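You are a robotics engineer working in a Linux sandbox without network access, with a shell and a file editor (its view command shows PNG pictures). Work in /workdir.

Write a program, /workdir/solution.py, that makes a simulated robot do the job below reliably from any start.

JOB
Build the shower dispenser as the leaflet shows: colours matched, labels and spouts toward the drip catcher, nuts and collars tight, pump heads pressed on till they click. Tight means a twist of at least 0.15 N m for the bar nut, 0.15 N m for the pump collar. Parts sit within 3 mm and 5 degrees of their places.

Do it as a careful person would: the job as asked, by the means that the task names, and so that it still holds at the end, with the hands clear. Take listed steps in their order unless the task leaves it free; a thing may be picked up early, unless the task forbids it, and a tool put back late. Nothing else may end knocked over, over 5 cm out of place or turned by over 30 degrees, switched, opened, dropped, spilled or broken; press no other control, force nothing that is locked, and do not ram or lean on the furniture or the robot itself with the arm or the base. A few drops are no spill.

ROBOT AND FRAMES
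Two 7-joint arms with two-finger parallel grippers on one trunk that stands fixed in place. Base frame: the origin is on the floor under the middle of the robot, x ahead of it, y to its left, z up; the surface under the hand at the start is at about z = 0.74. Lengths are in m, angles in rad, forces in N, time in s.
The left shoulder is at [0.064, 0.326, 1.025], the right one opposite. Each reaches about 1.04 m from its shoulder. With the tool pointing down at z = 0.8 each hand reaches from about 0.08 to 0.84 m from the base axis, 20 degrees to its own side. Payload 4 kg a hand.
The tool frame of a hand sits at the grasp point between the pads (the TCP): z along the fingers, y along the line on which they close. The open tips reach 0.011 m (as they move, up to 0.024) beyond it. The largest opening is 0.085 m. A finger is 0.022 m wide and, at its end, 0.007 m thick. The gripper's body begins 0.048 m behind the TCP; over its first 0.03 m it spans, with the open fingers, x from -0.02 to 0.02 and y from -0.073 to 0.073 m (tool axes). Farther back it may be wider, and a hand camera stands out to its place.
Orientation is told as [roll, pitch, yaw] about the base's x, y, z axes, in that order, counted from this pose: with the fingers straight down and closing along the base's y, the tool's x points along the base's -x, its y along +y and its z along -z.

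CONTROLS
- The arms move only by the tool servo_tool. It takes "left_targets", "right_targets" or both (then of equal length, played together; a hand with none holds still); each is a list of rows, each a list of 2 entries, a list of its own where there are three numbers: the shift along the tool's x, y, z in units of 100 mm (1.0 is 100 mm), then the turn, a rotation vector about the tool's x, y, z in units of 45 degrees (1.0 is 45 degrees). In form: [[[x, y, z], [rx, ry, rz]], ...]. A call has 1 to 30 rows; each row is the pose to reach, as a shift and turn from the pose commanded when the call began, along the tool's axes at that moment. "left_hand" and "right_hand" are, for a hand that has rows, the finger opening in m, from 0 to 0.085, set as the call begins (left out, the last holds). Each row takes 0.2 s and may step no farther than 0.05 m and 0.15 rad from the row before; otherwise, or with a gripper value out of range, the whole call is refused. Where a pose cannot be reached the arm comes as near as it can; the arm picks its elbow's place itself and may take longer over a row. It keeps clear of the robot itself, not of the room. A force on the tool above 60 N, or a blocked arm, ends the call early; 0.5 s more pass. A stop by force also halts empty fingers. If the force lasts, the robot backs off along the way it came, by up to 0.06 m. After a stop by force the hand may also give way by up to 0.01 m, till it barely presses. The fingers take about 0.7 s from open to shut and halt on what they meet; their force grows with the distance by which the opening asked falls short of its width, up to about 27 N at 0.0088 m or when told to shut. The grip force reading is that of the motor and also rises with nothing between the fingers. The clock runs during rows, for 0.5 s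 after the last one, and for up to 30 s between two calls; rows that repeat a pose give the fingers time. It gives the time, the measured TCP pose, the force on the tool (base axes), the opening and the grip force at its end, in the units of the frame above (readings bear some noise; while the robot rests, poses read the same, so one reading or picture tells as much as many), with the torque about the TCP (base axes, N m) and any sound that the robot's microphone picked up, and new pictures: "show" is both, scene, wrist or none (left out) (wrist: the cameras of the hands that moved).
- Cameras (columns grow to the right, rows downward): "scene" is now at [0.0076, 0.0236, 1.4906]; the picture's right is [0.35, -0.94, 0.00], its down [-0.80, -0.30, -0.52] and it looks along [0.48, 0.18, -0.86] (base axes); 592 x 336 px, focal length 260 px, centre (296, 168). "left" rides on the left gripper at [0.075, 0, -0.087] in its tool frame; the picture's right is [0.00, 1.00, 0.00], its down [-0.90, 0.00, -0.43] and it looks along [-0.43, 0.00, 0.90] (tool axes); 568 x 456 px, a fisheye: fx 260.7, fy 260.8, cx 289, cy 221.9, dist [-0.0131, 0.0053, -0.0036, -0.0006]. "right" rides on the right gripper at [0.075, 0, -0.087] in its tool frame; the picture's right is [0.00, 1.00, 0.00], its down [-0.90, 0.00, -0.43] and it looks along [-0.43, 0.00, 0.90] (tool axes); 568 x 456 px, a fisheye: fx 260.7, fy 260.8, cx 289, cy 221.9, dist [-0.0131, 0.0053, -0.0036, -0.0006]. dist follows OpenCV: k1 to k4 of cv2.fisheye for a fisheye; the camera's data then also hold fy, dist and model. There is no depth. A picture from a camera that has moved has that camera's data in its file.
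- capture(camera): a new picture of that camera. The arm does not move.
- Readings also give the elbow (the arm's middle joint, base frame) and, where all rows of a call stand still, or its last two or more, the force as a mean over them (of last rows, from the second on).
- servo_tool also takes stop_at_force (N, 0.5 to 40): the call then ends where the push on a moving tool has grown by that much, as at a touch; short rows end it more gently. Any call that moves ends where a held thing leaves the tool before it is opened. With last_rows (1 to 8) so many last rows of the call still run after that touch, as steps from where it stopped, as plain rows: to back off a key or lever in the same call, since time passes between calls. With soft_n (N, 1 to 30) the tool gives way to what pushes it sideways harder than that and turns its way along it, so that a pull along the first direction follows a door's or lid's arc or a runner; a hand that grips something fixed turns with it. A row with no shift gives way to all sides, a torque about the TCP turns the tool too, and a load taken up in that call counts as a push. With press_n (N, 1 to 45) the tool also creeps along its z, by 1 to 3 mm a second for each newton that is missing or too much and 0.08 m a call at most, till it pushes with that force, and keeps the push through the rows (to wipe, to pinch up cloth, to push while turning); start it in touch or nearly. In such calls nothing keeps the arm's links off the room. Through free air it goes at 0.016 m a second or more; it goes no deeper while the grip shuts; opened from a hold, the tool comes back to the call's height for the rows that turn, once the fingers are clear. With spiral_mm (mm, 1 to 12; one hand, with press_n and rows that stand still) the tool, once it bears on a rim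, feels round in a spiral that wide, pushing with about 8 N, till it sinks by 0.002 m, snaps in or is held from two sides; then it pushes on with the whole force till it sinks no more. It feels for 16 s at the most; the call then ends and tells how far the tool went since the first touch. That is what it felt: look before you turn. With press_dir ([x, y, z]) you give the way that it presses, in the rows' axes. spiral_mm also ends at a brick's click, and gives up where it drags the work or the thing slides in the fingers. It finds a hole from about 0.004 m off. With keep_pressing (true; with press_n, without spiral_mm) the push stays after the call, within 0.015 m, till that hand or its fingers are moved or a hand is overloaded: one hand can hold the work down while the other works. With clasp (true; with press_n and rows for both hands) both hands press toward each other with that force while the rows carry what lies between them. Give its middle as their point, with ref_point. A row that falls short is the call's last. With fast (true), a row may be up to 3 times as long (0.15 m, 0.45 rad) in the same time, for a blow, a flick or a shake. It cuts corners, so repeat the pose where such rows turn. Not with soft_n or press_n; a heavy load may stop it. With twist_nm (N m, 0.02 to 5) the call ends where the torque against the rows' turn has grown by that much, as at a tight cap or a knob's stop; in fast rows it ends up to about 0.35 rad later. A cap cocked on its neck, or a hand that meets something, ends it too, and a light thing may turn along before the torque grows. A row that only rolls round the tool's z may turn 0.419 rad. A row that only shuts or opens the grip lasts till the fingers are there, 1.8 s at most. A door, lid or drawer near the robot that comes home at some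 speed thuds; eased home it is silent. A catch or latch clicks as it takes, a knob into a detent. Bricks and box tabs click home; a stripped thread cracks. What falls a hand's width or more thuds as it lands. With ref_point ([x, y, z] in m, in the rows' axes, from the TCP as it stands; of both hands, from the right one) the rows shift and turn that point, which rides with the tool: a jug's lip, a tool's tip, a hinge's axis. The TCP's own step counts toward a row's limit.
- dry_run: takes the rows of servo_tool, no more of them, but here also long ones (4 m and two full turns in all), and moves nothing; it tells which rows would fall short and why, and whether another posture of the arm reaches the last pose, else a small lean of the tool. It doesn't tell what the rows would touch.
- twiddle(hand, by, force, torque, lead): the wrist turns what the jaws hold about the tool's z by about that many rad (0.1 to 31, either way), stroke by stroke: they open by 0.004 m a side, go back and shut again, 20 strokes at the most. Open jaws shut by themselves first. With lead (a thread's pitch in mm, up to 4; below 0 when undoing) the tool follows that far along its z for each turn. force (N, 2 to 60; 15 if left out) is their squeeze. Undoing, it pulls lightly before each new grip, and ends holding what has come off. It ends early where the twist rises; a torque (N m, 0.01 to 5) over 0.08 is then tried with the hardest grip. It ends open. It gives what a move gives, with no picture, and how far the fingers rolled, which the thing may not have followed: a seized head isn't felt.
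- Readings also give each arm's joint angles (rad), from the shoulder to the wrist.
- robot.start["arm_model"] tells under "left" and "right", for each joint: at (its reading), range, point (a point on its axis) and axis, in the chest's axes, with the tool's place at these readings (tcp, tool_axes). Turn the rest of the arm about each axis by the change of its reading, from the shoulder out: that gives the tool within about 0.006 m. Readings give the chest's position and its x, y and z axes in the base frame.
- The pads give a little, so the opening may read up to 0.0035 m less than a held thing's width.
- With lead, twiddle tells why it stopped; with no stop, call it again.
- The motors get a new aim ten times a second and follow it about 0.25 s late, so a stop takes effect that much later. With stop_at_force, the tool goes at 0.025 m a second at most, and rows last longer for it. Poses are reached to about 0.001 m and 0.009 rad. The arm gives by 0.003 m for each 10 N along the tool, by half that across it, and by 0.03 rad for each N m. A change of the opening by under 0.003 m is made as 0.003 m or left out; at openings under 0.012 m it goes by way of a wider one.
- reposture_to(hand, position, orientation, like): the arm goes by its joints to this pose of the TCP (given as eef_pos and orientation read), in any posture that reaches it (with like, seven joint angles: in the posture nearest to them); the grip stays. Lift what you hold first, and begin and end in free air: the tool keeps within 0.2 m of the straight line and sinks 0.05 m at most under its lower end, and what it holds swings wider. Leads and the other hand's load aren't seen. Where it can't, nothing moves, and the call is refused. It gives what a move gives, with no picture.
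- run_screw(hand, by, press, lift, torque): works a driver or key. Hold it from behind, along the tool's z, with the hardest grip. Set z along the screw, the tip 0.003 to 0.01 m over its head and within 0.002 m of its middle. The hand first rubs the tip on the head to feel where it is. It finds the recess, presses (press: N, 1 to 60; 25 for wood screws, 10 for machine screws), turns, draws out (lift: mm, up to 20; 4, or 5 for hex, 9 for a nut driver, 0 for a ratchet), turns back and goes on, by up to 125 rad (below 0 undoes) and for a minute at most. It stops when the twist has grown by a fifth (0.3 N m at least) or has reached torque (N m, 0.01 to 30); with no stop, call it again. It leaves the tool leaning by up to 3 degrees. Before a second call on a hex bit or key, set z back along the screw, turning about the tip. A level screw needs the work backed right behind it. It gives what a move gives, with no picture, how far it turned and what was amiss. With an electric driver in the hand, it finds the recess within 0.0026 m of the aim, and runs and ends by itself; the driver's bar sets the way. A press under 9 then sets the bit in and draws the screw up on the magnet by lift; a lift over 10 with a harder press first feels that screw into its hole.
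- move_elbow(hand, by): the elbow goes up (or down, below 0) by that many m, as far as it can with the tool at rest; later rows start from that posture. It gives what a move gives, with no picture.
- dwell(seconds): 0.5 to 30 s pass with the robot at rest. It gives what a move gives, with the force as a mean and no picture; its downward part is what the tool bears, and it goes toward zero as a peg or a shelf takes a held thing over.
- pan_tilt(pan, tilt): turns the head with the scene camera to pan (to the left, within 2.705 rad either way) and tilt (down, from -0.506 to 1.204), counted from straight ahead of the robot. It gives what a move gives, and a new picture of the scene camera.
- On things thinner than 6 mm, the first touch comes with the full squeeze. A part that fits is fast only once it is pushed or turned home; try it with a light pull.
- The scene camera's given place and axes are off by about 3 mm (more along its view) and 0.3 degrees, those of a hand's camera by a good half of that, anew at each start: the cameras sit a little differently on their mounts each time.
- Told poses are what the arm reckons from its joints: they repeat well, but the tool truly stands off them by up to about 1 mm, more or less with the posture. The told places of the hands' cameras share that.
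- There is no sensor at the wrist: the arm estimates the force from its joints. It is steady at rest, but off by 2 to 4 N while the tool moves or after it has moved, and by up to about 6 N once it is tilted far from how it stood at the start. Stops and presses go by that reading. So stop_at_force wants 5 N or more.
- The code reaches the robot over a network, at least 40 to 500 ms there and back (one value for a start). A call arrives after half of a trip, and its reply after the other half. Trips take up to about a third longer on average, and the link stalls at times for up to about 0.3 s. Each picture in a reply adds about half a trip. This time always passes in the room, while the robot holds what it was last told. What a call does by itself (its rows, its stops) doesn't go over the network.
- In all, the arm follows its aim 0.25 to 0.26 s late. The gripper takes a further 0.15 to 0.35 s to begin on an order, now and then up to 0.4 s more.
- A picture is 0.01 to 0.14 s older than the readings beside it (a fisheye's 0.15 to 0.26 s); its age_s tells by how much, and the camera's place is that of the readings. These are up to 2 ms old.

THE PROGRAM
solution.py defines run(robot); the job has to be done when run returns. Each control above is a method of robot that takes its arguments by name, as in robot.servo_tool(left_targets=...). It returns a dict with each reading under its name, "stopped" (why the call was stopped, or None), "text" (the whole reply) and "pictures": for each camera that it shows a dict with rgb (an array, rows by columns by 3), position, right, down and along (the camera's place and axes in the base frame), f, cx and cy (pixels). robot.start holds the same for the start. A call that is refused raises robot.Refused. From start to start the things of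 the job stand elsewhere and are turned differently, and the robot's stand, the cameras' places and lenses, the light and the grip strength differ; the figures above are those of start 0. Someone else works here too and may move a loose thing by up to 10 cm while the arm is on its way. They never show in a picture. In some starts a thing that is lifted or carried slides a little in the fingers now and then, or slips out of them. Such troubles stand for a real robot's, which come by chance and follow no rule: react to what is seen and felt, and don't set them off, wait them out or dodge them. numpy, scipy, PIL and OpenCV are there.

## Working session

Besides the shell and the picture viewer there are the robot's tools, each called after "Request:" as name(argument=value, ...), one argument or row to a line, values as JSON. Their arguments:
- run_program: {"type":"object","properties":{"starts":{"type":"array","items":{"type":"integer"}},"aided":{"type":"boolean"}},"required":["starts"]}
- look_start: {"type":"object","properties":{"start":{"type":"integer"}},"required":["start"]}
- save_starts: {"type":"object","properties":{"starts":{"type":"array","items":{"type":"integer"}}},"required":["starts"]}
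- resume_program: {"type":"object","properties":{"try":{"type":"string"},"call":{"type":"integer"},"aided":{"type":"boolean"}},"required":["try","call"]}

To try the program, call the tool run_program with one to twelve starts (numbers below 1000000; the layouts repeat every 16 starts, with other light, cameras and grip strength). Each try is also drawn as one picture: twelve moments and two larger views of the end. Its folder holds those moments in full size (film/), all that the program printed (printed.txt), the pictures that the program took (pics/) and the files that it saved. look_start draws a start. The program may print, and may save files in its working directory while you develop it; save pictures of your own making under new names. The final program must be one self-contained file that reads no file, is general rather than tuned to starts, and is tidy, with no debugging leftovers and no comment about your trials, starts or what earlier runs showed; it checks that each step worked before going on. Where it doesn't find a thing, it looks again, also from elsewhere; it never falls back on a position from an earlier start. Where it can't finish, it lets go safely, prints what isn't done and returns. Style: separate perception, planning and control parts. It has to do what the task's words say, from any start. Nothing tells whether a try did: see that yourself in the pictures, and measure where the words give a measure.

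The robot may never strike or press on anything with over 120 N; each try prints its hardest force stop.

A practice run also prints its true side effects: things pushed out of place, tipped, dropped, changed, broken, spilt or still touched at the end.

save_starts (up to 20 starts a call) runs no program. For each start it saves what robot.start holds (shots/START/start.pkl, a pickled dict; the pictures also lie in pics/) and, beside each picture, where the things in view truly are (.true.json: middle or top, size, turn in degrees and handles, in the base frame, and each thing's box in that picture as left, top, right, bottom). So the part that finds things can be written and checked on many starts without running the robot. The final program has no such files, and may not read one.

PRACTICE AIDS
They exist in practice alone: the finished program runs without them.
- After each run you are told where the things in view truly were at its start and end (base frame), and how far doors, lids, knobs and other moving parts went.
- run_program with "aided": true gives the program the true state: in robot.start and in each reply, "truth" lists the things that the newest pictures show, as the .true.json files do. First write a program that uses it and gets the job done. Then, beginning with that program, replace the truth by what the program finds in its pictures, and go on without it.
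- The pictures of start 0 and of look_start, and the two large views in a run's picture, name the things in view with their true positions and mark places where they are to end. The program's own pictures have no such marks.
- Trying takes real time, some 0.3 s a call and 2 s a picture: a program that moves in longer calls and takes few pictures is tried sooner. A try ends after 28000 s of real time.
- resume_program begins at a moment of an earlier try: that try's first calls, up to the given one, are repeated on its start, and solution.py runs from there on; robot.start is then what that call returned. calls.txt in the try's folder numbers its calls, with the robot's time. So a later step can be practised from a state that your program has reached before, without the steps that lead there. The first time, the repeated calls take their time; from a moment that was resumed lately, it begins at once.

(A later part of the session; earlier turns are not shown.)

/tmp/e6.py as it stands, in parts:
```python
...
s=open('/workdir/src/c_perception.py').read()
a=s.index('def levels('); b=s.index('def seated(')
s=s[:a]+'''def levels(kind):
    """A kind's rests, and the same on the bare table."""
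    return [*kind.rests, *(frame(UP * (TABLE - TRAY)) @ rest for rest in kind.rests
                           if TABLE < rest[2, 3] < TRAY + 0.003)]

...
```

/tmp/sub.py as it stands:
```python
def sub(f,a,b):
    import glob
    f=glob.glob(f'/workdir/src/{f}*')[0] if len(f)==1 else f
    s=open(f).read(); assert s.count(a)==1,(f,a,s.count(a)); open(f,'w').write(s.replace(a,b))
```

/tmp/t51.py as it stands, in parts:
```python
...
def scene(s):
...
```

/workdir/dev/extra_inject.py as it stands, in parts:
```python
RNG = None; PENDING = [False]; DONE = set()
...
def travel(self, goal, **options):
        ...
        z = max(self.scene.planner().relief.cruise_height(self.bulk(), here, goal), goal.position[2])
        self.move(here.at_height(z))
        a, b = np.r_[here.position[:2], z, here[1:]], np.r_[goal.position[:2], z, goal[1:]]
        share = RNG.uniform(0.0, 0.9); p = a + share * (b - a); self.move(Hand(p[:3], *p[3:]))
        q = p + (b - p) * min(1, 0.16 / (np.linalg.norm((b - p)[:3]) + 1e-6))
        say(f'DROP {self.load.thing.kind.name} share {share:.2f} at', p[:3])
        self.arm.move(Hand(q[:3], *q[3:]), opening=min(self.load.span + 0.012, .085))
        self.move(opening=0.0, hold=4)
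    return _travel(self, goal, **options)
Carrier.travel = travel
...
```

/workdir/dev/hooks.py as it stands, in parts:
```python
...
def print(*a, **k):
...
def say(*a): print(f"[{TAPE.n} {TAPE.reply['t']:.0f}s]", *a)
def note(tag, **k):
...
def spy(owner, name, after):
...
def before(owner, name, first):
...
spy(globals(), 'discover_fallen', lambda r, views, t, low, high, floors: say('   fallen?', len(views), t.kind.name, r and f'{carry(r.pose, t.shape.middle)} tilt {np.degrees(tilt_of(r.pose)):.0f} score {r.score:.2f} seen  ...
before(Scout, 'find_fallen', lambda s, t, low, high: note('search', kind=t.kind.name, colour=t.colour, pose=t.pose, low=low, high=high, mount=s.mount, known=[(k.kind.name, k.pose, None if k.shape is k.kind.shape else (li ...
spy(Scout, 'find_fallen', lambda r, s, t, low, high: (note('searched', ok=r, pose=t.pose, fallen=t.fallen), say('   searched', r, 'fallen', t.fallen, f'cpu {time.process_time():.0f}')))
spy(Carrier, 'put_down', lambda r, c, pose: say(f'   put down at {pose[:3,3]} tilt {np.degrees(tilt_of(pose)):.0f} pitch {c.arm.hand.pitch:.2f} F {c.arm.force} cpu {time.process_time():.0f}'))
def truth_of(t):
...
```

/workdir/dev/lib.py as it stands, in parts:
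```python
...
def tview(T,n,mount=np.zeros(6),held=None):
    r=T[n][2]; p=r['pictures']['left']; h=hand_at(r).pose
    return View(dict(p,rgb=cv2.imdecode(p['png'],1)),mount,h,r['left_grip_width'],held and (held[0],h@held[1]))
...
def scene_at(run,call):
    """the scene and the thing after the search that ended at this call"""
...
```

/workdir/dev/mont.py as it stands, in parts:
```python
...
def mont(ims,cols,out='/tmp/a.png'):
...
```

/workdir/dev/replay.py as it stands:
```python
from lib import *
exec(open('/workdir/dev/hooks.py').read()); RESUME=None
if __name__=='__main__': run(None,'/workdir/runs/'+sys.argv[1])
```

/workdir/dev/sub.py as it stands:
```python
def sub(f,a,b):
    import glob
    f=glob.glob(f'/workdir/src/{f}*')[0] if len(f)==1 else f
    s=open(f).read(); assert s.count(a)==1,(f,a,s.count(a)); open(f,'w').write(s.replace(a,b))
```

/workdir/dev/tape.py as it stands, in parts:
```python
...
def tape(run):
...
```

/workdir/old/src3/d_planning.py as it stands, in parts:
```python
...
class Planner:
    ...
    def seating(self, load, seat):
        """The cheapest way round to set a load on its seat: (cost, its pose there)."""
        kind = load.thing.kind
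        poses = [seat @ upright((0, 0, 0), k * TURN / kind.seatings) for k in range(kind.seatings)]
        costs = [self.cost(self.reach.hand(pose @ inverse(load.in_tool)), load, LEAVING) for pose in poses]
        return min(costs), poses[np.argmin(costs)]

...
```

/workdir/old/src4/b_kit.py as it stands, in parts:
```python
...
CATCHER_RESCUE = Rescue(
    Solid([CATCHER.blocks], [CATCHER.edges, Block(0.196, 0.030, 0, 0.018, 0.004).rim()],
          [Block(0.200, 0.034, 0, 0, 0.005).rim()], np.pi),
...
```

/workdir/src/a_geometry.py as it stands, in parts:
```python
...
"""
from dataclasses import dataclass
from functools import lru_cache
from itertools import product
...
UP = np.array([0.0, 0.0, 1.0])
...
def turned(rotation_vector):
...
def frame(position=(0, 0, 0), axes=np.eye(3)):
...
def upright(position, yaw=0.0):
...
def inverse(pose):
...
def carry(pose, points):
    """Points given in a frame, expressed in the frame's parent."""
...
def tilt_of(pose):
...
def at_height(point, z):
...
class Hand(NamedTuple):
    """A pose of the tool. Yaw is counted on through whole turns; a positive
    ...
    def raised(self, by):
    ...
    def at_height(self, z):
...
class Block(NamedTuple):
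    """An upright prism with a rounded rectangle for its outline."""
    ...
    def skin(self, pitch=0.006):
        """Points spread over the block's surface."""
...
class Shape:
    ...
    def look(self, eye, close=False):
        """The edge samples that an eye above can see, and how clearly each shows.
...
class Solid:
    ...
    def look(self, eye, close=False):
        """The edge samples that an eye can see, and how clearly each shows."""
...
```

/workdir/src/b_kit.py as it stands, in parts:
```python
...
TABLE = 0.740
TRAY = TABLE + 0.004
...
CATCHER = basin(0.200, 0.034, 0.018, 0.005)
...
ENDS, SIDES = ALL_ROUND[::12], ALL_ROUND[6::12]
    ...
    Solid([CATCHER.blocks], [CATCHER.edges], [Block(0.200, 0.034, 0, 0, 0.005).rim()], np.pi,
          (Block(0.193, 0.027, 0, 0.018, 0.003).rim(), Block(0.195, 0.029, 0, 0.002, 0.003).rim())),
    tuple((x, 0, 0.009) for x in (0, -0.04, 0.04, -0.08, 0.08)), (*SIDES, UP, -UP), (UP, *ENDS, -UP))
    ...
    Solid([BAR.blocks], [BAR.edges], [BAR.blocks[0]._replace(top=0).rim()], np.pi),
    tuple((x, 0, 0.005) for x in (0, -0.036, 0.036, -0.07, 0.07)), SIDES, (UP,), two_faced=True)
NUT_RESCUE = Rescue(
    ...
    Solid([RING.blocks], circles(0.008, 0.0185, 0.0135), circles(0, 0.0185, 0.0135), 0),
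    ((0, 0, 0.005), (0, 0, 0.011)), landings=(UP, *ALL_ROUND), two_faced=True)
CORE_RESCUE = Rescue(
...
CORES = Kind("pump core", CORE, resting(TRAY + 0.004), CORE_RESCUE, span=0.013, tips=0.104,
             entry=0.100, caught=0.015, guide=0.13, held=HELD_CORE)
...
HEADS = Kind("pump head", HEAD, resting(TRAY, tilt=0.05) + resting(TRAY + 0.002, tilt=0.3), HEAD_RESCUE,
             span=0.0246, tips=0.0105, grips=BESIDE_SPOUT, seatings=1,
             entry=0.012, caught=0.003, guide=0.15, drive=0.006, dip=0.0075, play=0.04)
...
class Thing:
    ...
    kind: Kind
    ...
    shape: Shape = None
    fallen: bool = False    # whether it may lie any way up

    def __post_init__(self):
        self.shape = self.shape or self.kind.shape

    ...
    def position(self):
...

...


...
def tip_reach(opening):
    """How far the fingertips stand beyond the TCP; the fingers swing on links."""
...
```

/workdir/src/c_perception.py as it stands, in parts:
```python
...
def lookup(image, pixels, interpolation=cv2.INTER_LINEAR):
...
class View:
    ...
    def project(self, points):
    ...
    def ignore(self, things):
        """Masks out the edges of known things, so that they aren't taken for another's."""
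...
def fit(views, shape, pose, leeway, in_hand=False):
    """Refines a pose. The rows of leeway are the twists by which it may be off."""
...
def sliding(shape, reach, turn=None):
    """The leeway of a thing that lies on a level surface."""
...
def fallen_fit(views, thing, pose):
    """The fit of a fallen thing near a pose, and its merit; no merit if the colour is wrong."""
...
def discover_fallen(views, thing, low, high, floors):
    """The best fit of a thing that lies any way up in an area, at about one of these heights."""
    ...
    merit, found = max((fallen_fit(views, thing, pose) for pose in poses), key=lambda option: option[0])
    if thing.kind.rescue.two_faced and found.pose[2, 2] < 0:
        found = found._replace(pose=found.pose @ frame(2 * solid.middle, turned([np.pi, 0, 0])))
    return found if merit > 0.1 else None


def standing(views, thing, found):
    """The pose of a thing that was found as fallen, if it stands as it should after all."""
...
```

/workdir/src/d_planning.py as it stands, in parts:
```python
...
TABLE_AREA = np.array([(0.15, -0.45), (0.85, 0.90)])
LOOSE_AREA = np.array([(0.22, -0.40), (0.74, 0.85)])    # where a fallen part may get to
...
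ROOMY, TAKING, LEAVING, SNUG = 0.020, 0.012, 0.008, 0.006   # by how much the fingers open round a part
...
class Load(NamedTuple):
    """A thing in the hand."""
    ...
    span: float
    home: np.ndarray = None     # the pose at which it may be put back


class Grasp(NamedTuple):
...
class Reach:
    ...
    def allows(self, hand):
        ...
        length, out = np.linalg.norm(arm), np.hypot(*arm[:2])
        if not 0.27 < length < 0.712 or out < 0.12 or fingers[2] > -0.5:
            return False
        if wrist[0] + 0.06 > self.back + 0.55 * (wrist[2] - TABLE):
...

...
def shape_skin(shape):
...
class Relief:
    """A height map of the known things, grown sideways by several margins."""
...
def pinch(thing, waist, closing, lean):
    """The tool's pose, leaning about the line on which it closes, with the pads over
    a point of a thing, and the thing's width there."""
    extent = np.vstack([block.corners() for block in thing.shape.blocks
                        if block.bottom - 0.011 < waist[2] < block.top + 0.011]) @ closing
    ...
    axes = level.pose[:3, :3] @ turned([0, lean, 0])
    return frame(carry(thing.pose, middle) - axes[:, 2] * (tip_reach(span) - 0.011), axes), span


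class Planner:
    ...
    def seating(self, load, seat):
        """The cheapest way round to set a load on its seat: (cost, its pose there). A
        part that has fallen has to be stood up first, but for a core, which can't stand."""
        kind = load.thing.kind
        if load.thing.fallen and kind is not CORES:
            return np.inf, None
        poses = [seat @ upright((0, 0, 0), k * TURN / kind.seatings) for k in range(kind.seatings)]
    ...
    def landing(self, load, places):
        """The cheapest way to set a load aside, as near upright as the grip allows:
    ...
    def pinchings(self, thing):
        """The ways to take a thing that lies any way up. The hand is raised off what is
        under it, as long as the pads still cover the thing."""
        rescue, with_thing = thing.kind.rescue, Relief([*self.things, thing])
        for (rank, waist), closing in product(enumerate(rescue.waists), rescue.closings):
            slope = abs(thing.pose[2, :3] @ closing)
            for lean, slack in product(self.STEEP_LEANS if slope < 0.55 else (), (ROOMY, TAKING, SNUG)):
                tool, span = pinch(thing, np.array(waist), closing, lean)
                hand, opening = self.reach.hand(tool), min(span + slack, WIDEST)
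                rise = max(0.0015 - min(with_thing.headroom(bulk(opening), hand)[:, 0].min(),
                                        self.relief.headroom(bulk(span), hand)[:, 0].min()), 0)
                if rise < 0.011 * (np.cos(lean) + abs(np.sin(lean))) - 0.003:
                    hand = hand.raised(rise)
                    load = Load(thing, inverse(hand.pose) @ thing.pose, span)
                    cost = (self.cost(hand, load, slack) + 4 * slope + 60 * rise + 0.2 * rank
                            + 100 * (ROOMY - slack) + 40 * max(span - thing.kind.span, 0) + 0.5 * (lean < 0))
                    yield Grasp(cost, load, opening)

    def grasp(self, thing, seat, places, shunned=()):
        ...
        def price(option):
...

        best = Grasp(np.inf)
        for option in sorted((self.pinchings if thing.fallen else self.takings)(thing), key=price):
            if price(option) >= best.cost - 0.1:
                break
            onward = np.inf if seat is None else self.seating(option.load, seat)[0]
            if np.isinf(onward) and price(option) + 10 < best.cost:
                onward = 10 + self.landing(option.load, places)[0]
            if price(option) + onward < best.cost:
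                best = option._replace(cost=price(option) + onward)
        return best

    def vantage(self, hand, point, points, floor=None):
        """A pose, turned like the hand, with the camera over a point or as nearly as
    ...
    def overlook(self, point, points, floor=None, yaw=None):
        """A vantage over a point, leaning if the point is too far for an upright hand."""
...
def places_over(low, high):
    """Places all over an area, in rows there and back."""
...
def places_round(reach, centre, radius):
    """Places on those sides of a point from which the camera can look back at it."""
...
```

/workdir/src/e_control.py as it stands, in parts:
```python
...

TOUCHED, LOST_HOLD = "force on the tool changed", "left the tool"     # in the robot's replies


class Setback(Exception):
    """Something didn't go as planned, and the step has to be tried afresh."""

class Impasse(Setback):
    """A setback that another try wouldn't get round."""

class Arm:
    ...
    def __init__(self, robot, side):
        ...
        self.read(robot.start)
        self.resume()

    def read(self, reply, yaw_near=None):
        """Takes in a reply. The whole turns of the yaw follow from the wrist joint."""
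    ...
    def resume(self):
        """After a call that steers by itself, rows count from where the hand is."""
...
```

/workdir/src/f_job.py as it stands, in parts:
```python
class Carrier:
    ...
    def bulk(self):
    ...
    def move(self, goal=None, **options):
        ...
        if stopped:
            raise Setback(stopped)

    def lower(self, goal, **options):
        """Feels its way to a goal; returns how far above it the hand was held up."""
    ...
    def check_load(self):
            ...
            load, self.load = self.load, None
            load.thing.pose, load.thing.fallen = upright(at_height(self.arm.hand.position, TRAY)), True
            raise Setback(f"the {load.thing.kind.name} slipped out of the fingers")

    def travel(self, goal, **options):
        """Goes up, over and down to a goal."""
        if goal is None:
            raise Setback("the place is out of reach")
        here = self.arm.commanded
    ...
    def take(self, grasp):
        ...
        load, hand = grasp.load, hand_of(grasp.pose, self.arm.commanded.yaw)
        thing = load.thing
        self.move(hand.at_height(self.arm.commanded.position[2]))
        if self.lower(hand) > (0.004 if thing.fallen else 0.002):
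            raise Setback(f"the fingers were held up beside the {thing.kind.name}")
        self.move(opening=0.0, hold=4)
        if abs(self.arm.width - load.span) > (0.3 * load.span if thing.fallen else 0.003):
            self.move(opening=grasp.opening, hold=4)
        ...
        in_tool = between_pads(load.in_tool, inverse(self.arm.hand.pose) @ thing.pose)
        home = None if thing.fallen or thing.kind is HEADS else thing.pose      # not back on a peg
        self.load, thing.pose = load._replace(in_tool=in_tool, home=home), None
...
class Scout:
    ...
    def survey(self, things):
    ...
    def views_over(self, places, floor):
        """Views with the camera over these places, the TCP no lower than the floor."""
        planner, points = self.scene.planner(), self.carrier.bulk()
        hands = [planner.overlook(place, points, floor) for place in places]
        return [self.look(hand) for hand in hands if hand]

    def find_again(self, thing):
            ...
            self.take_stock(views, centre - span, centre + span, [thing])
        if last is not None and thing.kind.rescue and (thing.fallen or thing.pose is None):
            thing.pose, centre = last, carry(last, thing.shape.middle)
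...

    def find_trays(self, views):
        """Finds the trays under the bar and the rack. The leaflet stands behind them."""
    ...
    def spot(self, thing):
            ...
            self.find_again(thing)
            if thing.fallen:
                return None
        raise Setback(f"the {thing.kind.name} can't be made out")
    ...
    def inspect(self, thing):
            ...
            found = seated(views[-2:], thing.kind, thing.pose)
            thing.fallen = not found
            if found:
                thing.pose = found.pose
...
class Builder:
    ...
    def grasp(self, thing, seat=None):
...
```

```bash
cd /workdir; cat > /tmp/t56.py <<'E'
from lib import *
import mont
ims=[]
for run,call in (('027_start48',230),('027_start63',125)):
    T=tape(run); S,t,a=scene_at(run,call); cs=[n for n in range(call-16,call+1) if T[n][2]['pictures']][-4:]
    V=[tview(T,n,a['mount']) for n in cs]; k=[k for k in T[call][2]['truth'] if 'catcher' in k['name']][0]; print(k)
    pose=upright(at_height(k['centre'],TABLE),np.radians(k['yaw'])); solid=t.kind.rescue.solid
    pose=fit(V,CATCHER,pose,sliding(CATCHER,.002)).pose
    for v in V:
        # rectified on the rim's plane
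        x,y=np.meshgrid(np.arange(0.04,0.112,.0002),np.arange(-.028,.028,.0002)); im=lookup(v.rgb,v.project(carry(pose,np.dstack([x,y,0*x+.018]))),cv2.INTER_CUBIC).clip(0,255).astype(np.uint8).copy()
        eye=carry(inverse(pose),v.eye); e,w=solid.look(eye); p=e[:,:3]; q=p+(eye-p)*((.018-p[:,2:])/(eye[2]-p[:,2:]))
        for a_ in q[::2]: cv2.circle(im,(int((a_[0]-.04)/.0002),int((a_[1]+.028)/.0002)),1,(255,0,0),-1)
        cv2.putText(im,str(eye.round(2)),(3,14),0,.5,(255,255,0)); ims.append(im)
mont.mont(ims,4)
E
dev/py /tmp/t56.py
```

```text
{'name': 'drip catcher', 'centre': [0.402, 0.78, 0.749], 'size': [0.2, 0.034, 0.018], 'yaw': 0.0, 'tilt': 0, 'foot_top_z': [0.74, 0.758]}
{'name': 'drip catcher', 'centre': [0.478, 0.749, 0.749], 'size': [0.2, 0.034, 0.018], 'yaw': 180.0, 'tilt': 0, 'foot_top_z': [0.74, 0.758]}
```

View /tmp/a.png

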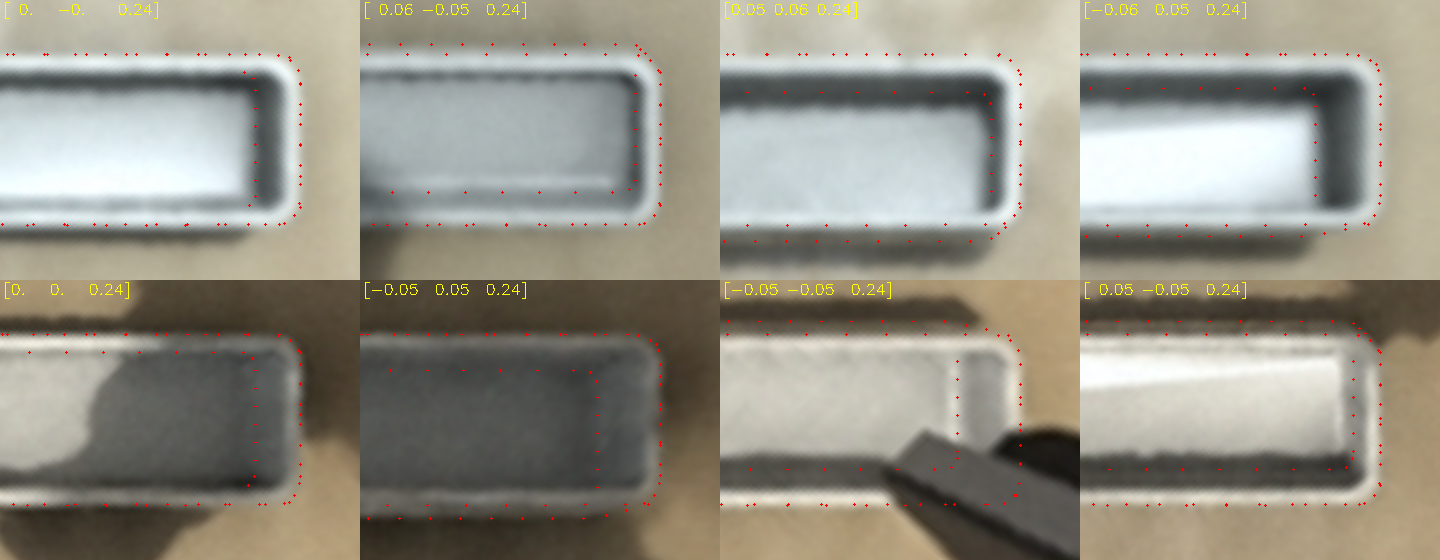

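```bash
cd /workdir; cp old/src4/a_geometry.py old/src4/b_kit.py src/; for d in "0.194, 0.028" "0.193, 0.027" "0.192, 0.026"; do cp old/src4/b_kit.py src/; sed -i "s/Block(0.196, 0.030, 0, 0.018, 0.004)/Block($d, 0, 0.018, 0.003)/" src/b_kit.py; echo $d; dev/py /tmp/t55.py; done
```

```text
0.194, 0.028
60 [8] ['tilt 172 0.88 1.98 0.95', 'tilt 8 0.87 2.70 1.26']
98 [0] ['tilt 175 0.78 2.02 0.78', 'tilt 3 0.78 2.78 1.06']
164 [180] ['tilt 176 0.83 2.02 0.87', 'tilt 4 0.66 2.78 0.72']
230 [0] ['tilt 174 0.79 2.02 0.79', 'tilt 5 0.79 2.78 1.08']
296 [] ['tilt 175 0.84 2.02 0.88', 'tilt 5 0.66 2.78 0.72']
60 [90] ['tilt 91 0.85 1.22 0.55', 'tilt 89 0.85 1.21 0.54']
125 [0] ['tilt 0 0.80 2.78 1.12', 'tilt 180 0.79 2.02 0.80']
0.193, 0.027
60 [8] ['tilt 172 0.88 1.98 0.95', 'tilt 8 0.86 2.69 1.25']
98 [0] ['tilt 175 0.78 2.02 0.78', 'tilt 5 0.78 2.77 1.06']
164 [180] ['tilt 176 0.83 2.02 0.87', 'tilt 5 0.64 2.77 0.68']
230 [0] ['tilt 174 0.79 2.02 0.79', 'tilt 5 0.79 2.77 1.08']
296 [] ['tilt 175 0.84 2.02 0.88', 'tilt 5 0.65 2.77 0.69']
60 [90] ['tilt 91 0.85 1.22 0.55', 'tilt 89 0.85 1.21 0.54']
125 [0] ['tilt 0 0.80 2.77 1.12', 'tilt 180 0.79 2.02 0.80']
0.192, 0.026
60 [8] ['tilt 172 0.88 1.98 0.95', 'tilt 8 0.84 2.68 1.17']
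98 [0] ['tilt 175 0.78 2.02 0.78', 'tilt 5 0.77 2.76 1.01']
164 [180] ['tilt 176 0.83 2.02 0.87', 'tilt 4 0.64 2.76 0.66']
230 [0] ['tilt 174 0.79 2.02 0.79', 'tilt 6 0.77 2.76 1.04']
296 [] ['tilt 175 0.84 2.02 0.88', 'tilt 5 0.65 2.76 0.68']
60 [90] ['tilt 91 0.85 1.22 0.55', 'tilt 89 0.85 1.21 0.54']
125 [0] ['tilt 0 0.76 2.76 1.01', 'tilt 180 0.79 2.02 0.80']
```

```bash
cd /workdir; cp old/src4/b_kit.py src/; cat > /tmp/e3.py <<'E'
from sub import sub
sub('b', "Block(0.196, 0.030, 0, 0.018, 0.004)", "Block(0.193, 0.027, 0, 0.018, 0.003)")
sub('b', "    tuple((x, 0, 0.005) for x in (0, -0.036, 0.036, -0.07, 0.07)), SIDES, (UP,), two_faced=True)",
 "    tuple((x, 0, 0.005) for x in (0, -0.036, 0.036, -0.07, 0.07, -0.1, 0.1)), SIDES, (UP,), two_faced=True)")
sub('b', "    ((0, 0, 0.005), (0, 0, 0.011)), landings", "    ((0, 0, 0.005),), landings")
sub('b', """    fallen: bool = False    # whether it may lie any way up
""", """    fallen: bool = False    # whether it may lie any way up
    strayed: bool = False   # whether it may also be far from its pose
""")
sub('c', '''    if thing.kind.rescue.two_faced and found.pose[2, 2] < 0:
        found = found._replace(pose=found.pose @ frame(2 * solid.middle, turned([np.pi, 0, 0])))
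    return found if merit > 0.1 else None
''', '''    flipped = fallen_fit(views, thing, found.pose @ frame(2 * solid.middle, turned([np.pi, 0, 0])))[1]
    found = max(found, flipped, key=lambda way: way.pose[2, 2] if thing.kind.rescue.two_faced
                else (way.score - 0.4) * way.seen)
    return found if merit > 0.1 else None
''')
sub('d', '''    home: np.ndarray = None     # the pose at which it may be put back
''', '''    makeshift: bool = False     # whether the grip will only do for setting it aside
    home: np.ndarray = None     # the pose at which it may be put back
''')
sub('d', '''        if not 0.27 < length < 0.712 or out < 0.12 or fingers[2] > -0.5:
''', '''        if not 0.27 < length < 0.712 or out < 0.12 or fingers[2] > -0.5 or hand.position[0] < 0.16:
''')
sub('d', '''    """The tool's pose, leaning about the line on which it closes, with the pads over
    a point of a thing, and the thing's width there."""
''', '''    """The tool's pose, leaning about the line on which it closes, with the pads over a
    point of a thing; the thing's width there; and how far the tips reach past the point."""
''')
sub('d', '''    return frame(carry(thing.pose, middle) - axes[:, 2] * (tip_reach(span) - 0.011), axes), span
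''', '''    skin = (shape_skin(thing.shape) - middle) @ thing.pose[:3, :3].T @ axes
    depth = min(0.011, skin[np.abs(skin[:, 0]) < 0.011, 2].max() - 0.0007)
    return frame(carry(thing.pose, middle) - axes[:, 2] * (tip_reach(span) - depth), axes), span, depth
''')
sub('d', '''        """The cheapest way round to set a load on its seat: (cost, its pose there). A
        part that has fallen has to be stood up first, but for a core, which can't stand."""
        kind = load.thing.kind
        if load.thing.fallen and kind is not CORES:
''', '''        """The cheapest way round to set a load on its seat: (cost, its pose there)."""
        kind = load.thing.kind
        if load.makeshift:
''')
sub('d', '''        under it, as long as the pads still cover the thing."""
        rescue, with_thing = thing.kind.rescue, Relief([*self.things, thing])
''', '''        under it, as long as the pads still cover the thing. Such a grip will do for
        the seat only on a long part that lies level, and on a core, which can't stand."""
        rescue, with_thing = thing.kind.rescue, Relief([*self.things, thing])
        makeshift = not (thing.kind is CORES or (thing.kind.long and tilt_of(thing.pose) < 0.3))
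''')
sub('d', '''                tool, span = pinch(thing, np.array(waist), closing, lean)
''', '''                tool, span, depth = pinch(thing, np.array(waist), closing, lean)
''')
sub('d', '''                if rise < 0.011 * (np.cos(lean) + abs(np.sin(lean))) - 0.003:
                    hand = hand.raised(rise)
                    load = Load(thing, inverse(hand.pose) @ thing.pose, span)
                    cost = (self.cost(hand, load, slack) + 4 * slope + 60 * rise + 0.2 * rank
                            + 100 * (ROOMY - slack) + 40 * max(span - thing.kind.span, 0) + 0.5 * (lean < 0))
''', '''                cover = depth * np.cos(lean) + 0.011 * abs(np.sin(lean)) - rise
                if cover > 0.0015:
                    hand = hand.raised(rise)
                    load = Load(thing, inverse(hand.pose) @ thing.pose, span, makeshift)
                    cost = (self.cost(hand, load, slack) + 4 * slope + 0.002 / cover + 0.2 * rank
                            + 100 * (ROOMY - slack) + 40 * max(span - thing.kind.span, 0) + 0.5 * (lean < 0))
''')
sub('d', '''        best = Grasp(np.inf)
        for option in sorted((self.pinchings if thing.fallen else self.takings)(thing), key=price):
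            if price(option) >= best.cost - 0.1:
                break
            onward = np.inf if seat is None else self.seating(option.load, seat)[0]
            if np.isinf(onward) and price(option) + 10 < best.cost:
                onward = 10 + self.landing(option.load, places)[0]
            if price(option) + onward < best.cost:
                best = option._replace(cost=price(option) + onward)
        return best
''', '''        best = Grasp(np.inf)
        for ways in (self.pinchings,) if thing.fallen else (self.takings, self.pinchings):
            for option in [] if best.load else sorted(ways(thing), key=price):
                if price(option) >= best.cost - 0.1:
                    break
                onward = np.inf if seat is None else self.seating(option.load, seat)[0]
                if np.isinf(onward) and price(option) + 10 < best.cost:
                    onward = 10 + self.landing(option.load, places)[0]
                if price(option) + onward < best.cost:
                    best = option._replace(cost=price(option) + onward)
        return best
''')
sub('f', '''            load.thing.pose, load.thing.fallen = upright(at_height(self.arm.hand.position, TRAY)), True
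''', '''            load.thing.pose = upright(at_height(self.arm.hand.position, TRAY))
            load.thing.fallen = load.thing.strayed = True
''')
sub('f', '''        thing = load.thing
        self.move(hand.at_height(self.arm.commanded.position[2]))
        if self.lower(hand) > (0.004 if thing.fallen else 0.002):
''', '''        thing, rough = load.thing, load.thing.fallen or load.makeshift
        self.move(hand.at_height(self.arm.commanded.position[2]))
        if self.lower(hand) > (0.004 if rough else 0.002):
''')
sub('f', "(0.3 * load.span if thing.fallen else 0.003)", "(0.3 * load.span if rough else 0.003)")
sub('f', "        home = None if thing.fallen or thing.kind is HEADS else thing.pose      # not back on a peg", "        home = None if rough or thing.kind is HEADS else thing.pose     # not back on a peg")
sub('f', '''        """Views with the camera over these places, the TCP no lower than the floor."""
        planner, points = self.scene.planner(), self.carrier.bulk()
        hands = [planner.overlook(place, points, floor) for place in places]
        return [self.look(hand) for hand in hands if hand]
''', '''        """Views with the camera over those of the places that the arm gets to, the TCP
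        no lower than the floor."""
        planner, points, views = self.scene.planner(), self.carrier.bulk(), []
        for place in places:
            with suppress(OutOfReach):
                views.append(self.look(planner.overlook(place, points, floor)))
        return views
''')
sub('a', "from dataclasses import dataclass\n", "from contextlib import suppress\nfrom dataclasses import dataclass\n")
sub('e', '''class Impasse(Setback):
''', '''class OutOfReach(Setback):
    """The arm doesn't get to a pose."""


class Impasse(Setback):
''')
sub('e', '''            self.resume()
            return "the arm fell short"
''', '''            self.resume()
            return FELL_SHORT
''')
sub('e', '''"left the tool"     # in the robot's replies
''', '''"left the tool"     # in the robot's replies
FELL_SHORT = "the arm fell short"
''')
sub('f', '''            raise Setback(stopped)
''', '''            raise (OutOfReach if stopped == FELL_SHORT else Setback)(stopped)
''')
sub('f', '''            raise Setback("the place is out of reach")''', '''            raise OutOfReach("the place is out of reach")''')
a=open('/workdir/src/f_job.py').read(); i=a.index("        if last is not None and thing.kind.rescue and"); j=a.index("    def find_trays")
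a=a[:i]+'''        elif thing.fallen and not thing.strayed and self.examine(thing):
            return
        if last is not None and thing.kind.rescue and (thing.fallen or thing.pose is None):
            thing.pose, centre = last, carry(last, thing.shape.middle)[:2]
            for area in (np.clip([centre - 0.19, centre + 0.19], *TABLE_AREA), LOOSE_AREA):
                if self.find_fallen(thing, *area) and self.examine(thing):
                    return
            thing.pose, thing.fallen = None, False
        self.survey([thing])

    def search(self, thing, views, low, high, floors):
        for view in views:
            view.ignore(self.scene.planner(but=thing).things)
        found = discover_fallen(views, thing, low, high, floors)
        if found:
            thing.pose = found.pose
        return found

    def find_fallen(self, thing, low, high):
        """Searches an area for a part that may lie any way up; a small one may also lie
        on the bar. Returns whether something like it was found."""
        size = thing.kind.rescue.solid.radius
        floors = [TRAY + 0.003, TABLE + 0.117] if size < 0.04 else [TRAY + 0.003]
        views = self.views_over(places_over(low, high), 0.99)
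        return bool(self.search(thing, views, low - size / 2, high + size / 2, floors))

    def examine(self, thing):
        """Looks closely at how a fallen part lies. Returns whether it is there."""
        size, middle = thing.kind.rescue.solid.radius, thing.middle
        foot = carry(thing.pose, thing.shape.hull)[:, 2].min()
        places = [middle, *places_round(self.reach, middle, 0.045 + 0.3 * size)]
        views = self.views_over(places, middle[2] + 0.04 + size)
        found = self.search(thing, views, middle - 0.03 - size, middle + 0.03 + size, [foot])
        if found:
            level = standing(views, thing, found)
            thing.pose, thing.fallen = (found.pose, True) if level is None else (level, False)
            thing.strayed = False
        return bool(found)

'''+a[j:]
open('/workdir/src/f_job.py','w').write(a)
sub('f', "            thing.fallen = not found\n", "            thing.fallen = thing.strayed = not found\n")
sub('f', '''        if thing.fallen:
            self.carrier.travel(self.scene''', '''        if thing.fallen or grasp.load.makeshift:
            self.carrier.travel(self.scene''')
h='/workdir/dev/hooks.py'
a=open(h).read().split('\n')
a=[l for l in a if not l.startswith("before(Scout, 'find_fallen'") and not l.startswith("spy(Scout, 'find_fallen'")]
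k=[i for i,l in enumerate(a) if l.startswith("spy(Carrier, 'put_down'")][0]
a[k:k]=["before(Scout, 'search', lambda s, t, views, low, high, floors: note('search', kind=t.kind.name, colour=t.colour, pose=t.pose, low=low, high=high, floors=floors, views=len(views), mount=s.mount, known=[(k.kind.name, k.pose, None if k.shape is k.kind.shape else (list(map(tuple, k.shape.blocks)), k.shape.drawn)) for k in s.scene.planner(but=t).things]))",
"spy(Scout, 'examine', lambda r, s, t: (note('searched', ok=r, pose=t.pose, fallen=t.fallen), say('   searched', r, 'fallen', t.fallen, f'cpu {time.process_time():.0f}')))"]
open(h,'w').write('\n'.join(a))
E
dev/py /tmp/e3.py; dev/py /tmp/t52.py | sed 's/np.float64//g' | tail -3; dev/py /tmp/t51.py | tail -4; dev/py /tmp/t7.py 18 19 22 23 | cut -c1-330
```

```text
 [0.442 0.666 0.741]
 [0.512 0.667 0.741]]
[((-0.7), (0.044), 1), ((-0.7), (0.044), 999), ((-0.6), (0.044), 1), ((-0.6), (0.044), 2), ((-0.3), (0.044), 0), ((-0.3), (0.044), 1), ((0.0), (0.044), 0), ((0.3), (0.044), 0), ((0.3), (0.044), 1), ((0.6), (0.044), 1), ((0.6), (0.044), 2), ((0.8), (0.044), 2), ((1.0), (0.044), 999)]
(0.45, 0.44) ['101:12/-0.7', '217:12/-0.7', '249:12/1.0', '177:12/1.0', '82:17/-0.6', '238:21/0.0', '233:16/-0.5', '153:22/0.0']
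(0.6, 0.43) ['296:21/0.0', '338:14/-0.6', '406:12/1.0', '362:12/1.0', '297:12/0.9', '348:12/1.0', '408:12/1.0', '345:14/-0.6']
(0.3, 0.45) ['209:12/1.0', '265:12/-0.7', '302:12/1.0', '292:12/1.0', '206:21/0.0', '257:21/0.0', '292:12/1.0', '280:12/0.9']
(0.5, 0.75) ['298:14/-0.6', '289:21/0.0', '300:14/-0.6', '324:12/1.0', '304:12/1.0', '285:12/1.0', '309:12/1.0', '321:12/0.9']
   [array([0.478, 0.419, 0.74 ]), array([ 0.478, -0.199,  0.74 ])] 0.658
18 19s min score 0.70 cat 1.4|fla 0.1|fla 0.1|fla 0.2|bar 0.2|nut 0.7 p0.15|nut 1.3 p0.30|rin 0.2|rin 0.2|rin 0.2|cor 1.2 p0.30|cor 1.8 p0.45|cor 2.4 p0.60|col 0.2|col 0.2|col 0.2|hea 0.1|hea 0.8 p0.20|hea! 3.7A p0.20
   [array([0.429, 0.521, 0.74 ]), array([ 0.438, -0.085,  0.74 ])] 0.618
19 23s min score 0.60 cat 0.8|fla 0.2|fla 0.2|fla 0.2|bar 0.2|nut 0.1|nut 0.1|rin 0.2|rin 0.2|rin 0.2|cor 0.0|cor 0.6 p0.15|cor 1.2 p0.30|col 0.3|col 0.2|col 0.2|hea 0.4|hea 0.8|hea! 1.9A
   [array([0.482, 0.544, 0.74 ]), array([ 0.48 , -0.096,  0.74 ])] 0.667
22 21s min score 0.66 cat 1.4|fla 0.1|fla 0.2|fla 0.1|bar 0.2|nut 0.0|nut 0.1|rin 0.2|rin 0.2|rin 0.2|cor 0.0|cor 0.6 p0.15|cor 1.2 p0.30|col 0.2|col 0.2|col 0.2|hea 0.2|hea 1.0|hea! 0.9
   [array([0.439, 0.651, 0.74 ]), array([ 0.429, -0.001,  0.74 ])] 0.611
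23 21s min score 0.65 cat 1.4|fla 0.1|fla 0.1|fla 0.1|bar 0.2|nut 0.1|nut 0.1|rin 0.2|rin 0.2|rin 0.2|cor 0.0|cor 0.0|cor 0.0|col 0.3|col 0.3|col 0.3|hea 0.1|hea 0.1|hea! 0.7 p0.15
```

```bash
cd /workdir; cat > /tmp/e4.py <<'E'
from sub import sub
f='/workdir/dev/extra_inject.py'
sub(f, """        self.move(here.at_height(z))
        a, b = np.r_[here.position[:2], z, here[1:]], np.r_[goal.position[:2], z, goal[1:]]
        share = RNG.uniform(0.0, 0.9); p = a + share * (b - a); self.move(Hand(p[:3], *p[3:]))
        q = p + (b - p) * min(1, 0.16 / (np.linalg.norm((b - p)[:3]) + 1e-6))
""", """        share = RNG.uniform(-0.35, 0.9)
        if share < 0:
            a, b, s = np.r_[here.position, here[1:]], np.r_[here.position[:2], z, here[1:]], 0.6 + 1.6 * share
        else:
            self.move(here.at_height(z))
            a, b, s = np.r_[here.position[:2], z, here[1:]], np.r_[goal.position[:2], z, goal[1:]], share
        p = a + s * (b - a); self.move(Hand(p[:3], *p[3:]))
        q = p + (b - p) * min(1, 0.16 / (np.linalg.norm((b - p)[:3]) + 1e-6)) * (1 if share > 0 else .1)
""")
sub(f, "        self.move(opening=0.0, hold=4)\n", "        self.arm.move(self.arm.commanded.at_height(z)); self.move(opening=0.0, hold=4)\n")
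sub(f, "tries=9", "tries=7")
E
dev/py /tmp/e4.py; (echo "STEPS = range(19); DROPPED = (5, 7, 10, 11, 13, 14, 16, 17)"; cat dev/extra_inject.py) > dev/extra.py; dev/build
```

```text
(no output)
```

Request:
run_program(
  starts=[48,56,57,63],
  aided=true,
)

```text
start 48: the program ran to its end; ended at 4019 s after 1302 calls; force stops 0; side effects: pd pump0 on the floor; picture: runs/028_start48/film.png
truly, at the start (base frame, m): dispenser stand middle [0.419, 0.263, 0.804], turned 69.0 degrees; drip catcher middle [0.416, 0.569, 0.753], turned -90.0 degrees; locking bar middle [0.341, 0.569, 0.76], turned -90.0 degrees; shampoo flask middle [0.506, 0.484, 0.808], turned -90.0 degrees; marker ring middle [0.327, -0.02, 0.748], turned -90.0 degrees; pump core middle [0.545, 0.02, 0.812], turned -90.0 degrees; conditioner flask middle [0.506, 0.654, 0.808], turned -90.0 degrees; marker ring middle [0.327, -0.085, 0.748], turned -90.0 degrees; pump core middle [0.545, -0.05, 0.812], turned -90.0 degrees; shower gel flask middle [0.506, 0.569, 0.808], turned -90.0 degrees; marker ring middle [0.327, 0.045, 0.748], turned -90.0 degrees; pump core middle [0.545, -0.12, 0.812], turned -90.0 degrees; bar nut middle [0.327, -0.148, 0.75], turned -90.0 degrees; bar nut middle [0.392, -0.148, 0.75], turned -90.0 degrees; pump collar middle [0.392, 0.045, 0.753], turned -90.0 degrees; pump head middle [0.46, 0.012, 0.755], turned -90.0 degrees
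truly, at the end (base frame, m): dispenser stand middle [0.42, 0.262, 0.804], turned 69.0 degrees; drip catcher middle [0.454, 0.25, 0.761], turned -111.0 degrees; locking bar middle [0.395, 0.271, 0.853], turned -111.0 degrees; shampoo flask middle [0.369, 0.204, 0.816], turned 71.0 degrees; marker ring middle [0.369, 0.205, 0.861], turned -111.0 degrees; conditioner flask middle [0.395, 0.271, 0.816], turned 69.0 degrees; marker ring middle [0.395, 0.271, 0.861], turned -80.0 degrees; pump core middle [0.394, 0.272, 0.844], turned -50.0 degrees; shower gel flask middle [0.42, 0.339, 0.816], turned 71.0 degrees; marker ring middle [0.42, 0.339, 0.861], turned -6.0 degrees; bar nut middle [0.351, 0.158, 0.863], turned -145.0 degrees; bar nut middle [0.437, 0.386, 0.863], turned 23.0 degrees; pump collar middle [0.42, 0.339, 0.876], turned -171.0 degrees; pump head middle [0.413, 0.265, 0.909], turned 69.0 degrees; pump collar middle [0.369, 0.204, 0.876], turned 11.0 degrees; pump head middle [0.489, -0.092, 0.753], turned 45.0 degrees

start 56: the program ran to its end; ended at 2545 s after 834 calls; force stops 0; side effects: none; picture: runs/028_start56/film.png
truly, at the start (base frame, m): dispenser stand middle [0.394, 0.202, 0.804], turned -169.0 degrees; drip catcher middle [0.367, 0.47, 0.753], turned -89.0 degrees; locking bar middle [0.292, 0.469, 0.76], turned -89.0 degrees; shampoo flask middle [0.459, 0.386, 0.808], turned -89.0 degrees; marker ring middle [0.281, -0.112, 0.748], turned -91.0 degrees; pump core middle [0.5, -0.076, 0.812], turned -91.0 degrees; conditioner flask middle [0.456, 0.556, 0.808], turned -89.0 degrees; marker ring middle [0.28, -0.177, 0.748], turned -91.0 degrees; pump core middle [0.498, -0.146, 0.812], turned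 -91.0 degrees; shower gel flask middle [0.457, 0.471, 0.808], turned -89.0 degrees; marker ring middle [0.282, -0.047, 0.748], turned -91.0 degrees; pump core middle [0.497, -0.216, 0.812], turned -91.0 degrees; bar nut middle [0.279, -0.24, 0.75], turned -91.0 degrees; bar nut middle [0.344, -0.241, 0.75], turned -91.0 degrees; pump collar middle [0.347, -0.048, 0.753], turned -91.0 degrees; pump head middle [0.414, -0.082, 0.755], turned -91.0 degrees
truly, at the end (base frame, m): dispenser stand middle [0.393, 0.202, 0.804], turned -169.0 degrees; drip catcher middle [0.387, 0.238, 0.761], turned -169.0 degrees; locking bar middle [0.399, 0.177, 0.853], turned -169.0 degrees; shampoo flask middle [0.469, 0.19, 0.816], turned -171.0 degrees; marker ring middle [0.469, 0.189, 0.861], turned -128.0 degrees; pump core middle [0.432, 0.122, 0.749], turned 152.0 degrees; conditioner flask middle [0.398, 0.176, 0.816], turned -168.0 degrees; marker ring middle [0.398, 0.177, 0.861], turned -100.0 degrees; pump core middle [0.398, 0.176, 0.844], turned -28.0 degrees; shower gel flask middle [0.328, 0.162, 0.816], turned -170.0 degrees; marker ring middle [0.327, 0.163, 0.861], turned -66.0 degrees; pump core middle [0.327, 0.162, 0.844], turned -21.0 degrees; bar nut middle [0.418, 0.095, 0.752], turned -134.0 degrees; bar nut middle [0.278, 0.153, 0.863], turned -27.0 degrees; pump collar middle [0.398, 0.176, 0.876], turned -78.0 degrees; pump head middle [0.45, 0.315, 0.752], turned -72.0 degrees
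CRASH TypeError('Value after * must be an iterable, not NoneType') [('search', 1758), ('discover_fallen', 1013), ('<genexpr>', 1013), ('fallen_fit', 998)]

start 57: the program ran to its end; ended at 2329 s after 806 calls; force stops 0; side effects: none; picture: runs/028_start57/film.png
truly, at the start (base frame, m): dispenser stand middle [0.448, 0.266, 0.804], turned -128.0 degrees; drip catcher middle [0.415, 0.57, 0.753], turned -90.0 degrees; locking bar middle [0.34, 0.57, 0.76], turned -90.0 degrees; shampoo flask middle [0.505, 0.485, 0.808], turned -90.0 degrees; marker ring middle [0.327, -0.02, 0.748], turned -90.0 degrees; pump core middle [0.545, 0.02, 0.812], turned -90.0 degrees; conditioner flask middle [0.505, 0.655, 0.808], turned -90.0 degrees; marker ring middle [0.327, -0.085, 0.748], turned -90.0 degrees; pump core middle [0.545, -0.05, 0.812], turned -90.0 degrees; shower gel flask middle [0.505, 0.57, 0.808], turned -90.0 degrees; marker ring middle [0.327, 0.045, 0.748], turned -90.0 degrees; pump core middle [0.545, -0.12, 0.812], turned -90.0 degrees; bar nut middle [0.327, -0.148, 0.75], turned -90.0 degrees; bar nut middle [0.392, -0.148, 0.75], turned -90.0 degrees; pump collar middle [0.392, 0.045, 0.753], turned -90.0 degrees; pump head middle [0.46, 0.012, 0.755], turned -90.0 degrees
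truly, at the end (base frame, m): dispenser stand middle [0.436, 0.574, 0.812], turned -139.0 degrees; drip catcher middle [0.413, 0.601, 0.769], turned -139.0 degrees; locking bar middle [0.453, 0.553, 0.861], turned -139.0 degrees; shampoo flask middle [0.508, 0.599, 0.826], turned -139.0 degrees; marker ring middle [0.506, 0.598, 0.871], turned -20.0 degrees; pump core middle [0.392, 0.361, 0.749], turned -71.0 degrees; conditioner flask middle [0.453, 0.552, 0.824], turned -139.0 degrees; marker ring middle [0.452, 0.55, 0.869], turned -79.0 degrees; pump core middle [0.516, 0.137, 0.749], turned 150.0 degrees; shower gel flask middle [0.398, 0.506, 0.822], turned -139.0 degrees; marker ring middle [0.397, 0.505, 0.867], turned -9.0 degrees; pump core middle [0.397, 0.504, 0.85], turned -75.0 degrees; bar nut middle [0.545, 0.632, 0.875], turned 28.0 degrees; bar nut middle [0.36, 0.472, 0.868], turned -38.0 degrees; pump collar middle [0.404, 0.559, 0.785], turned 128.0 degrees; pump head middle [0.46, 0.014, 0.755], turned -89.0 degrees
CRASH ValueError('matmul: Input operand 0 does not have enough dimensions (has 0, gufunc core with signature (n?,k),(k,m?)->(n?,m?) requires 1)') [('persist', 1932), ('install', 1977), ('start', 1415), ('seat', 1411)]

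start 63: the program ran to its end; ended at 3531 s after 1159 calls; force stops 0; side effects: none; picture: runs/028_start63/film.png
truly, at the start (base frame, m): dispenser stand middle [0.516, 0.221, 0.804], turned -165.0 degrees; drip catcher middle [0.515, 0.541, 0.753], turned -87.0 degrees; locking bar middle [0.44, 0.537, 0.76], turned -87.0 degrees; shampoo flask middle [0.609, 0.46, 0.808], turned -87.0 degrees; marker ring middle [0.431, -0.058, 0.748], turned -94.0 degrees; pump core middle [0.651, -0.033, 0.812], turned -94.0 degrees; conditioner flask middle [0.601, 0.63, 0.808], turned -87.0 degrees; marker ring middle [0.426, -0.122, 0.748], turned -94.0 degrees; pump core middle [0.646, -0.103, 0.812], turned -94.0 degrees; shower gel flask middle [0.605, 0.545, 0.808], turned -87.0 degrees; marker ring middle [0.436, 0.007, 0.748], turned -94.0 degrees; pump core middle [0.641, -0.173, 0.812], turned -94.0 degrees; bar nut middle [0.422, -0.185, 0.75], turned -94.0 degrees; bar nut middle [0.487, -0.19, 0.75], turned -94.0 degrees; pump collar middle [0.5, 0.003, 0.753], turned -94.0 degrees; pump head middle [0.566, -0.035, 0.755], turned -94.0 degrees
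truly, at the end (base frame, m): dispenser stand middle [0.533, 0.278, 0.804], turned -147.0 degrees; drip catcher middle [0.514, 0.309, 0.761], turned -147.0 degrees; locking bar middle [0.548, 0.256, 0.853], turned -147.0 degrees; shampoo flask middle [0.608, 0.295, 0.816], turned -146.0 degrees; marker ring middle [0.608, 0.295, 0.861], turned 3.0 degrees; pump core middle [0.648, -0.032, 0.812], turned -102.0 degrees; conditioner flask middle [0.549, 0.256, 0.816], turned -147.0 degrees; marker ring middle [0.548, 0.256, 0.861], turned -61.0 degrees; pump core middle [0.548, 0.255, 0.844], turned 19.0 degrees; shower gel flask middle [0.488, 0.216, 0.816], turned -146.0 degrees; marker ring middle [0.487, 0.217, 0.861], turned 5.0 degrees; pump core middle [0.487, 0.216, 0.844], turned -45.0 degrees; bar nut middle [0.65, 0.322, 0.863], turned 31.0 degrees; bar nut middle [0.445, 0.189, 0.863], turned -24.0 degrees; pump collar middle [0.606, 0.546, 0.753], turned 118.0 degrees; pump head middle [0.748, 0.121, 0.749], turned 30.0 degrees
```

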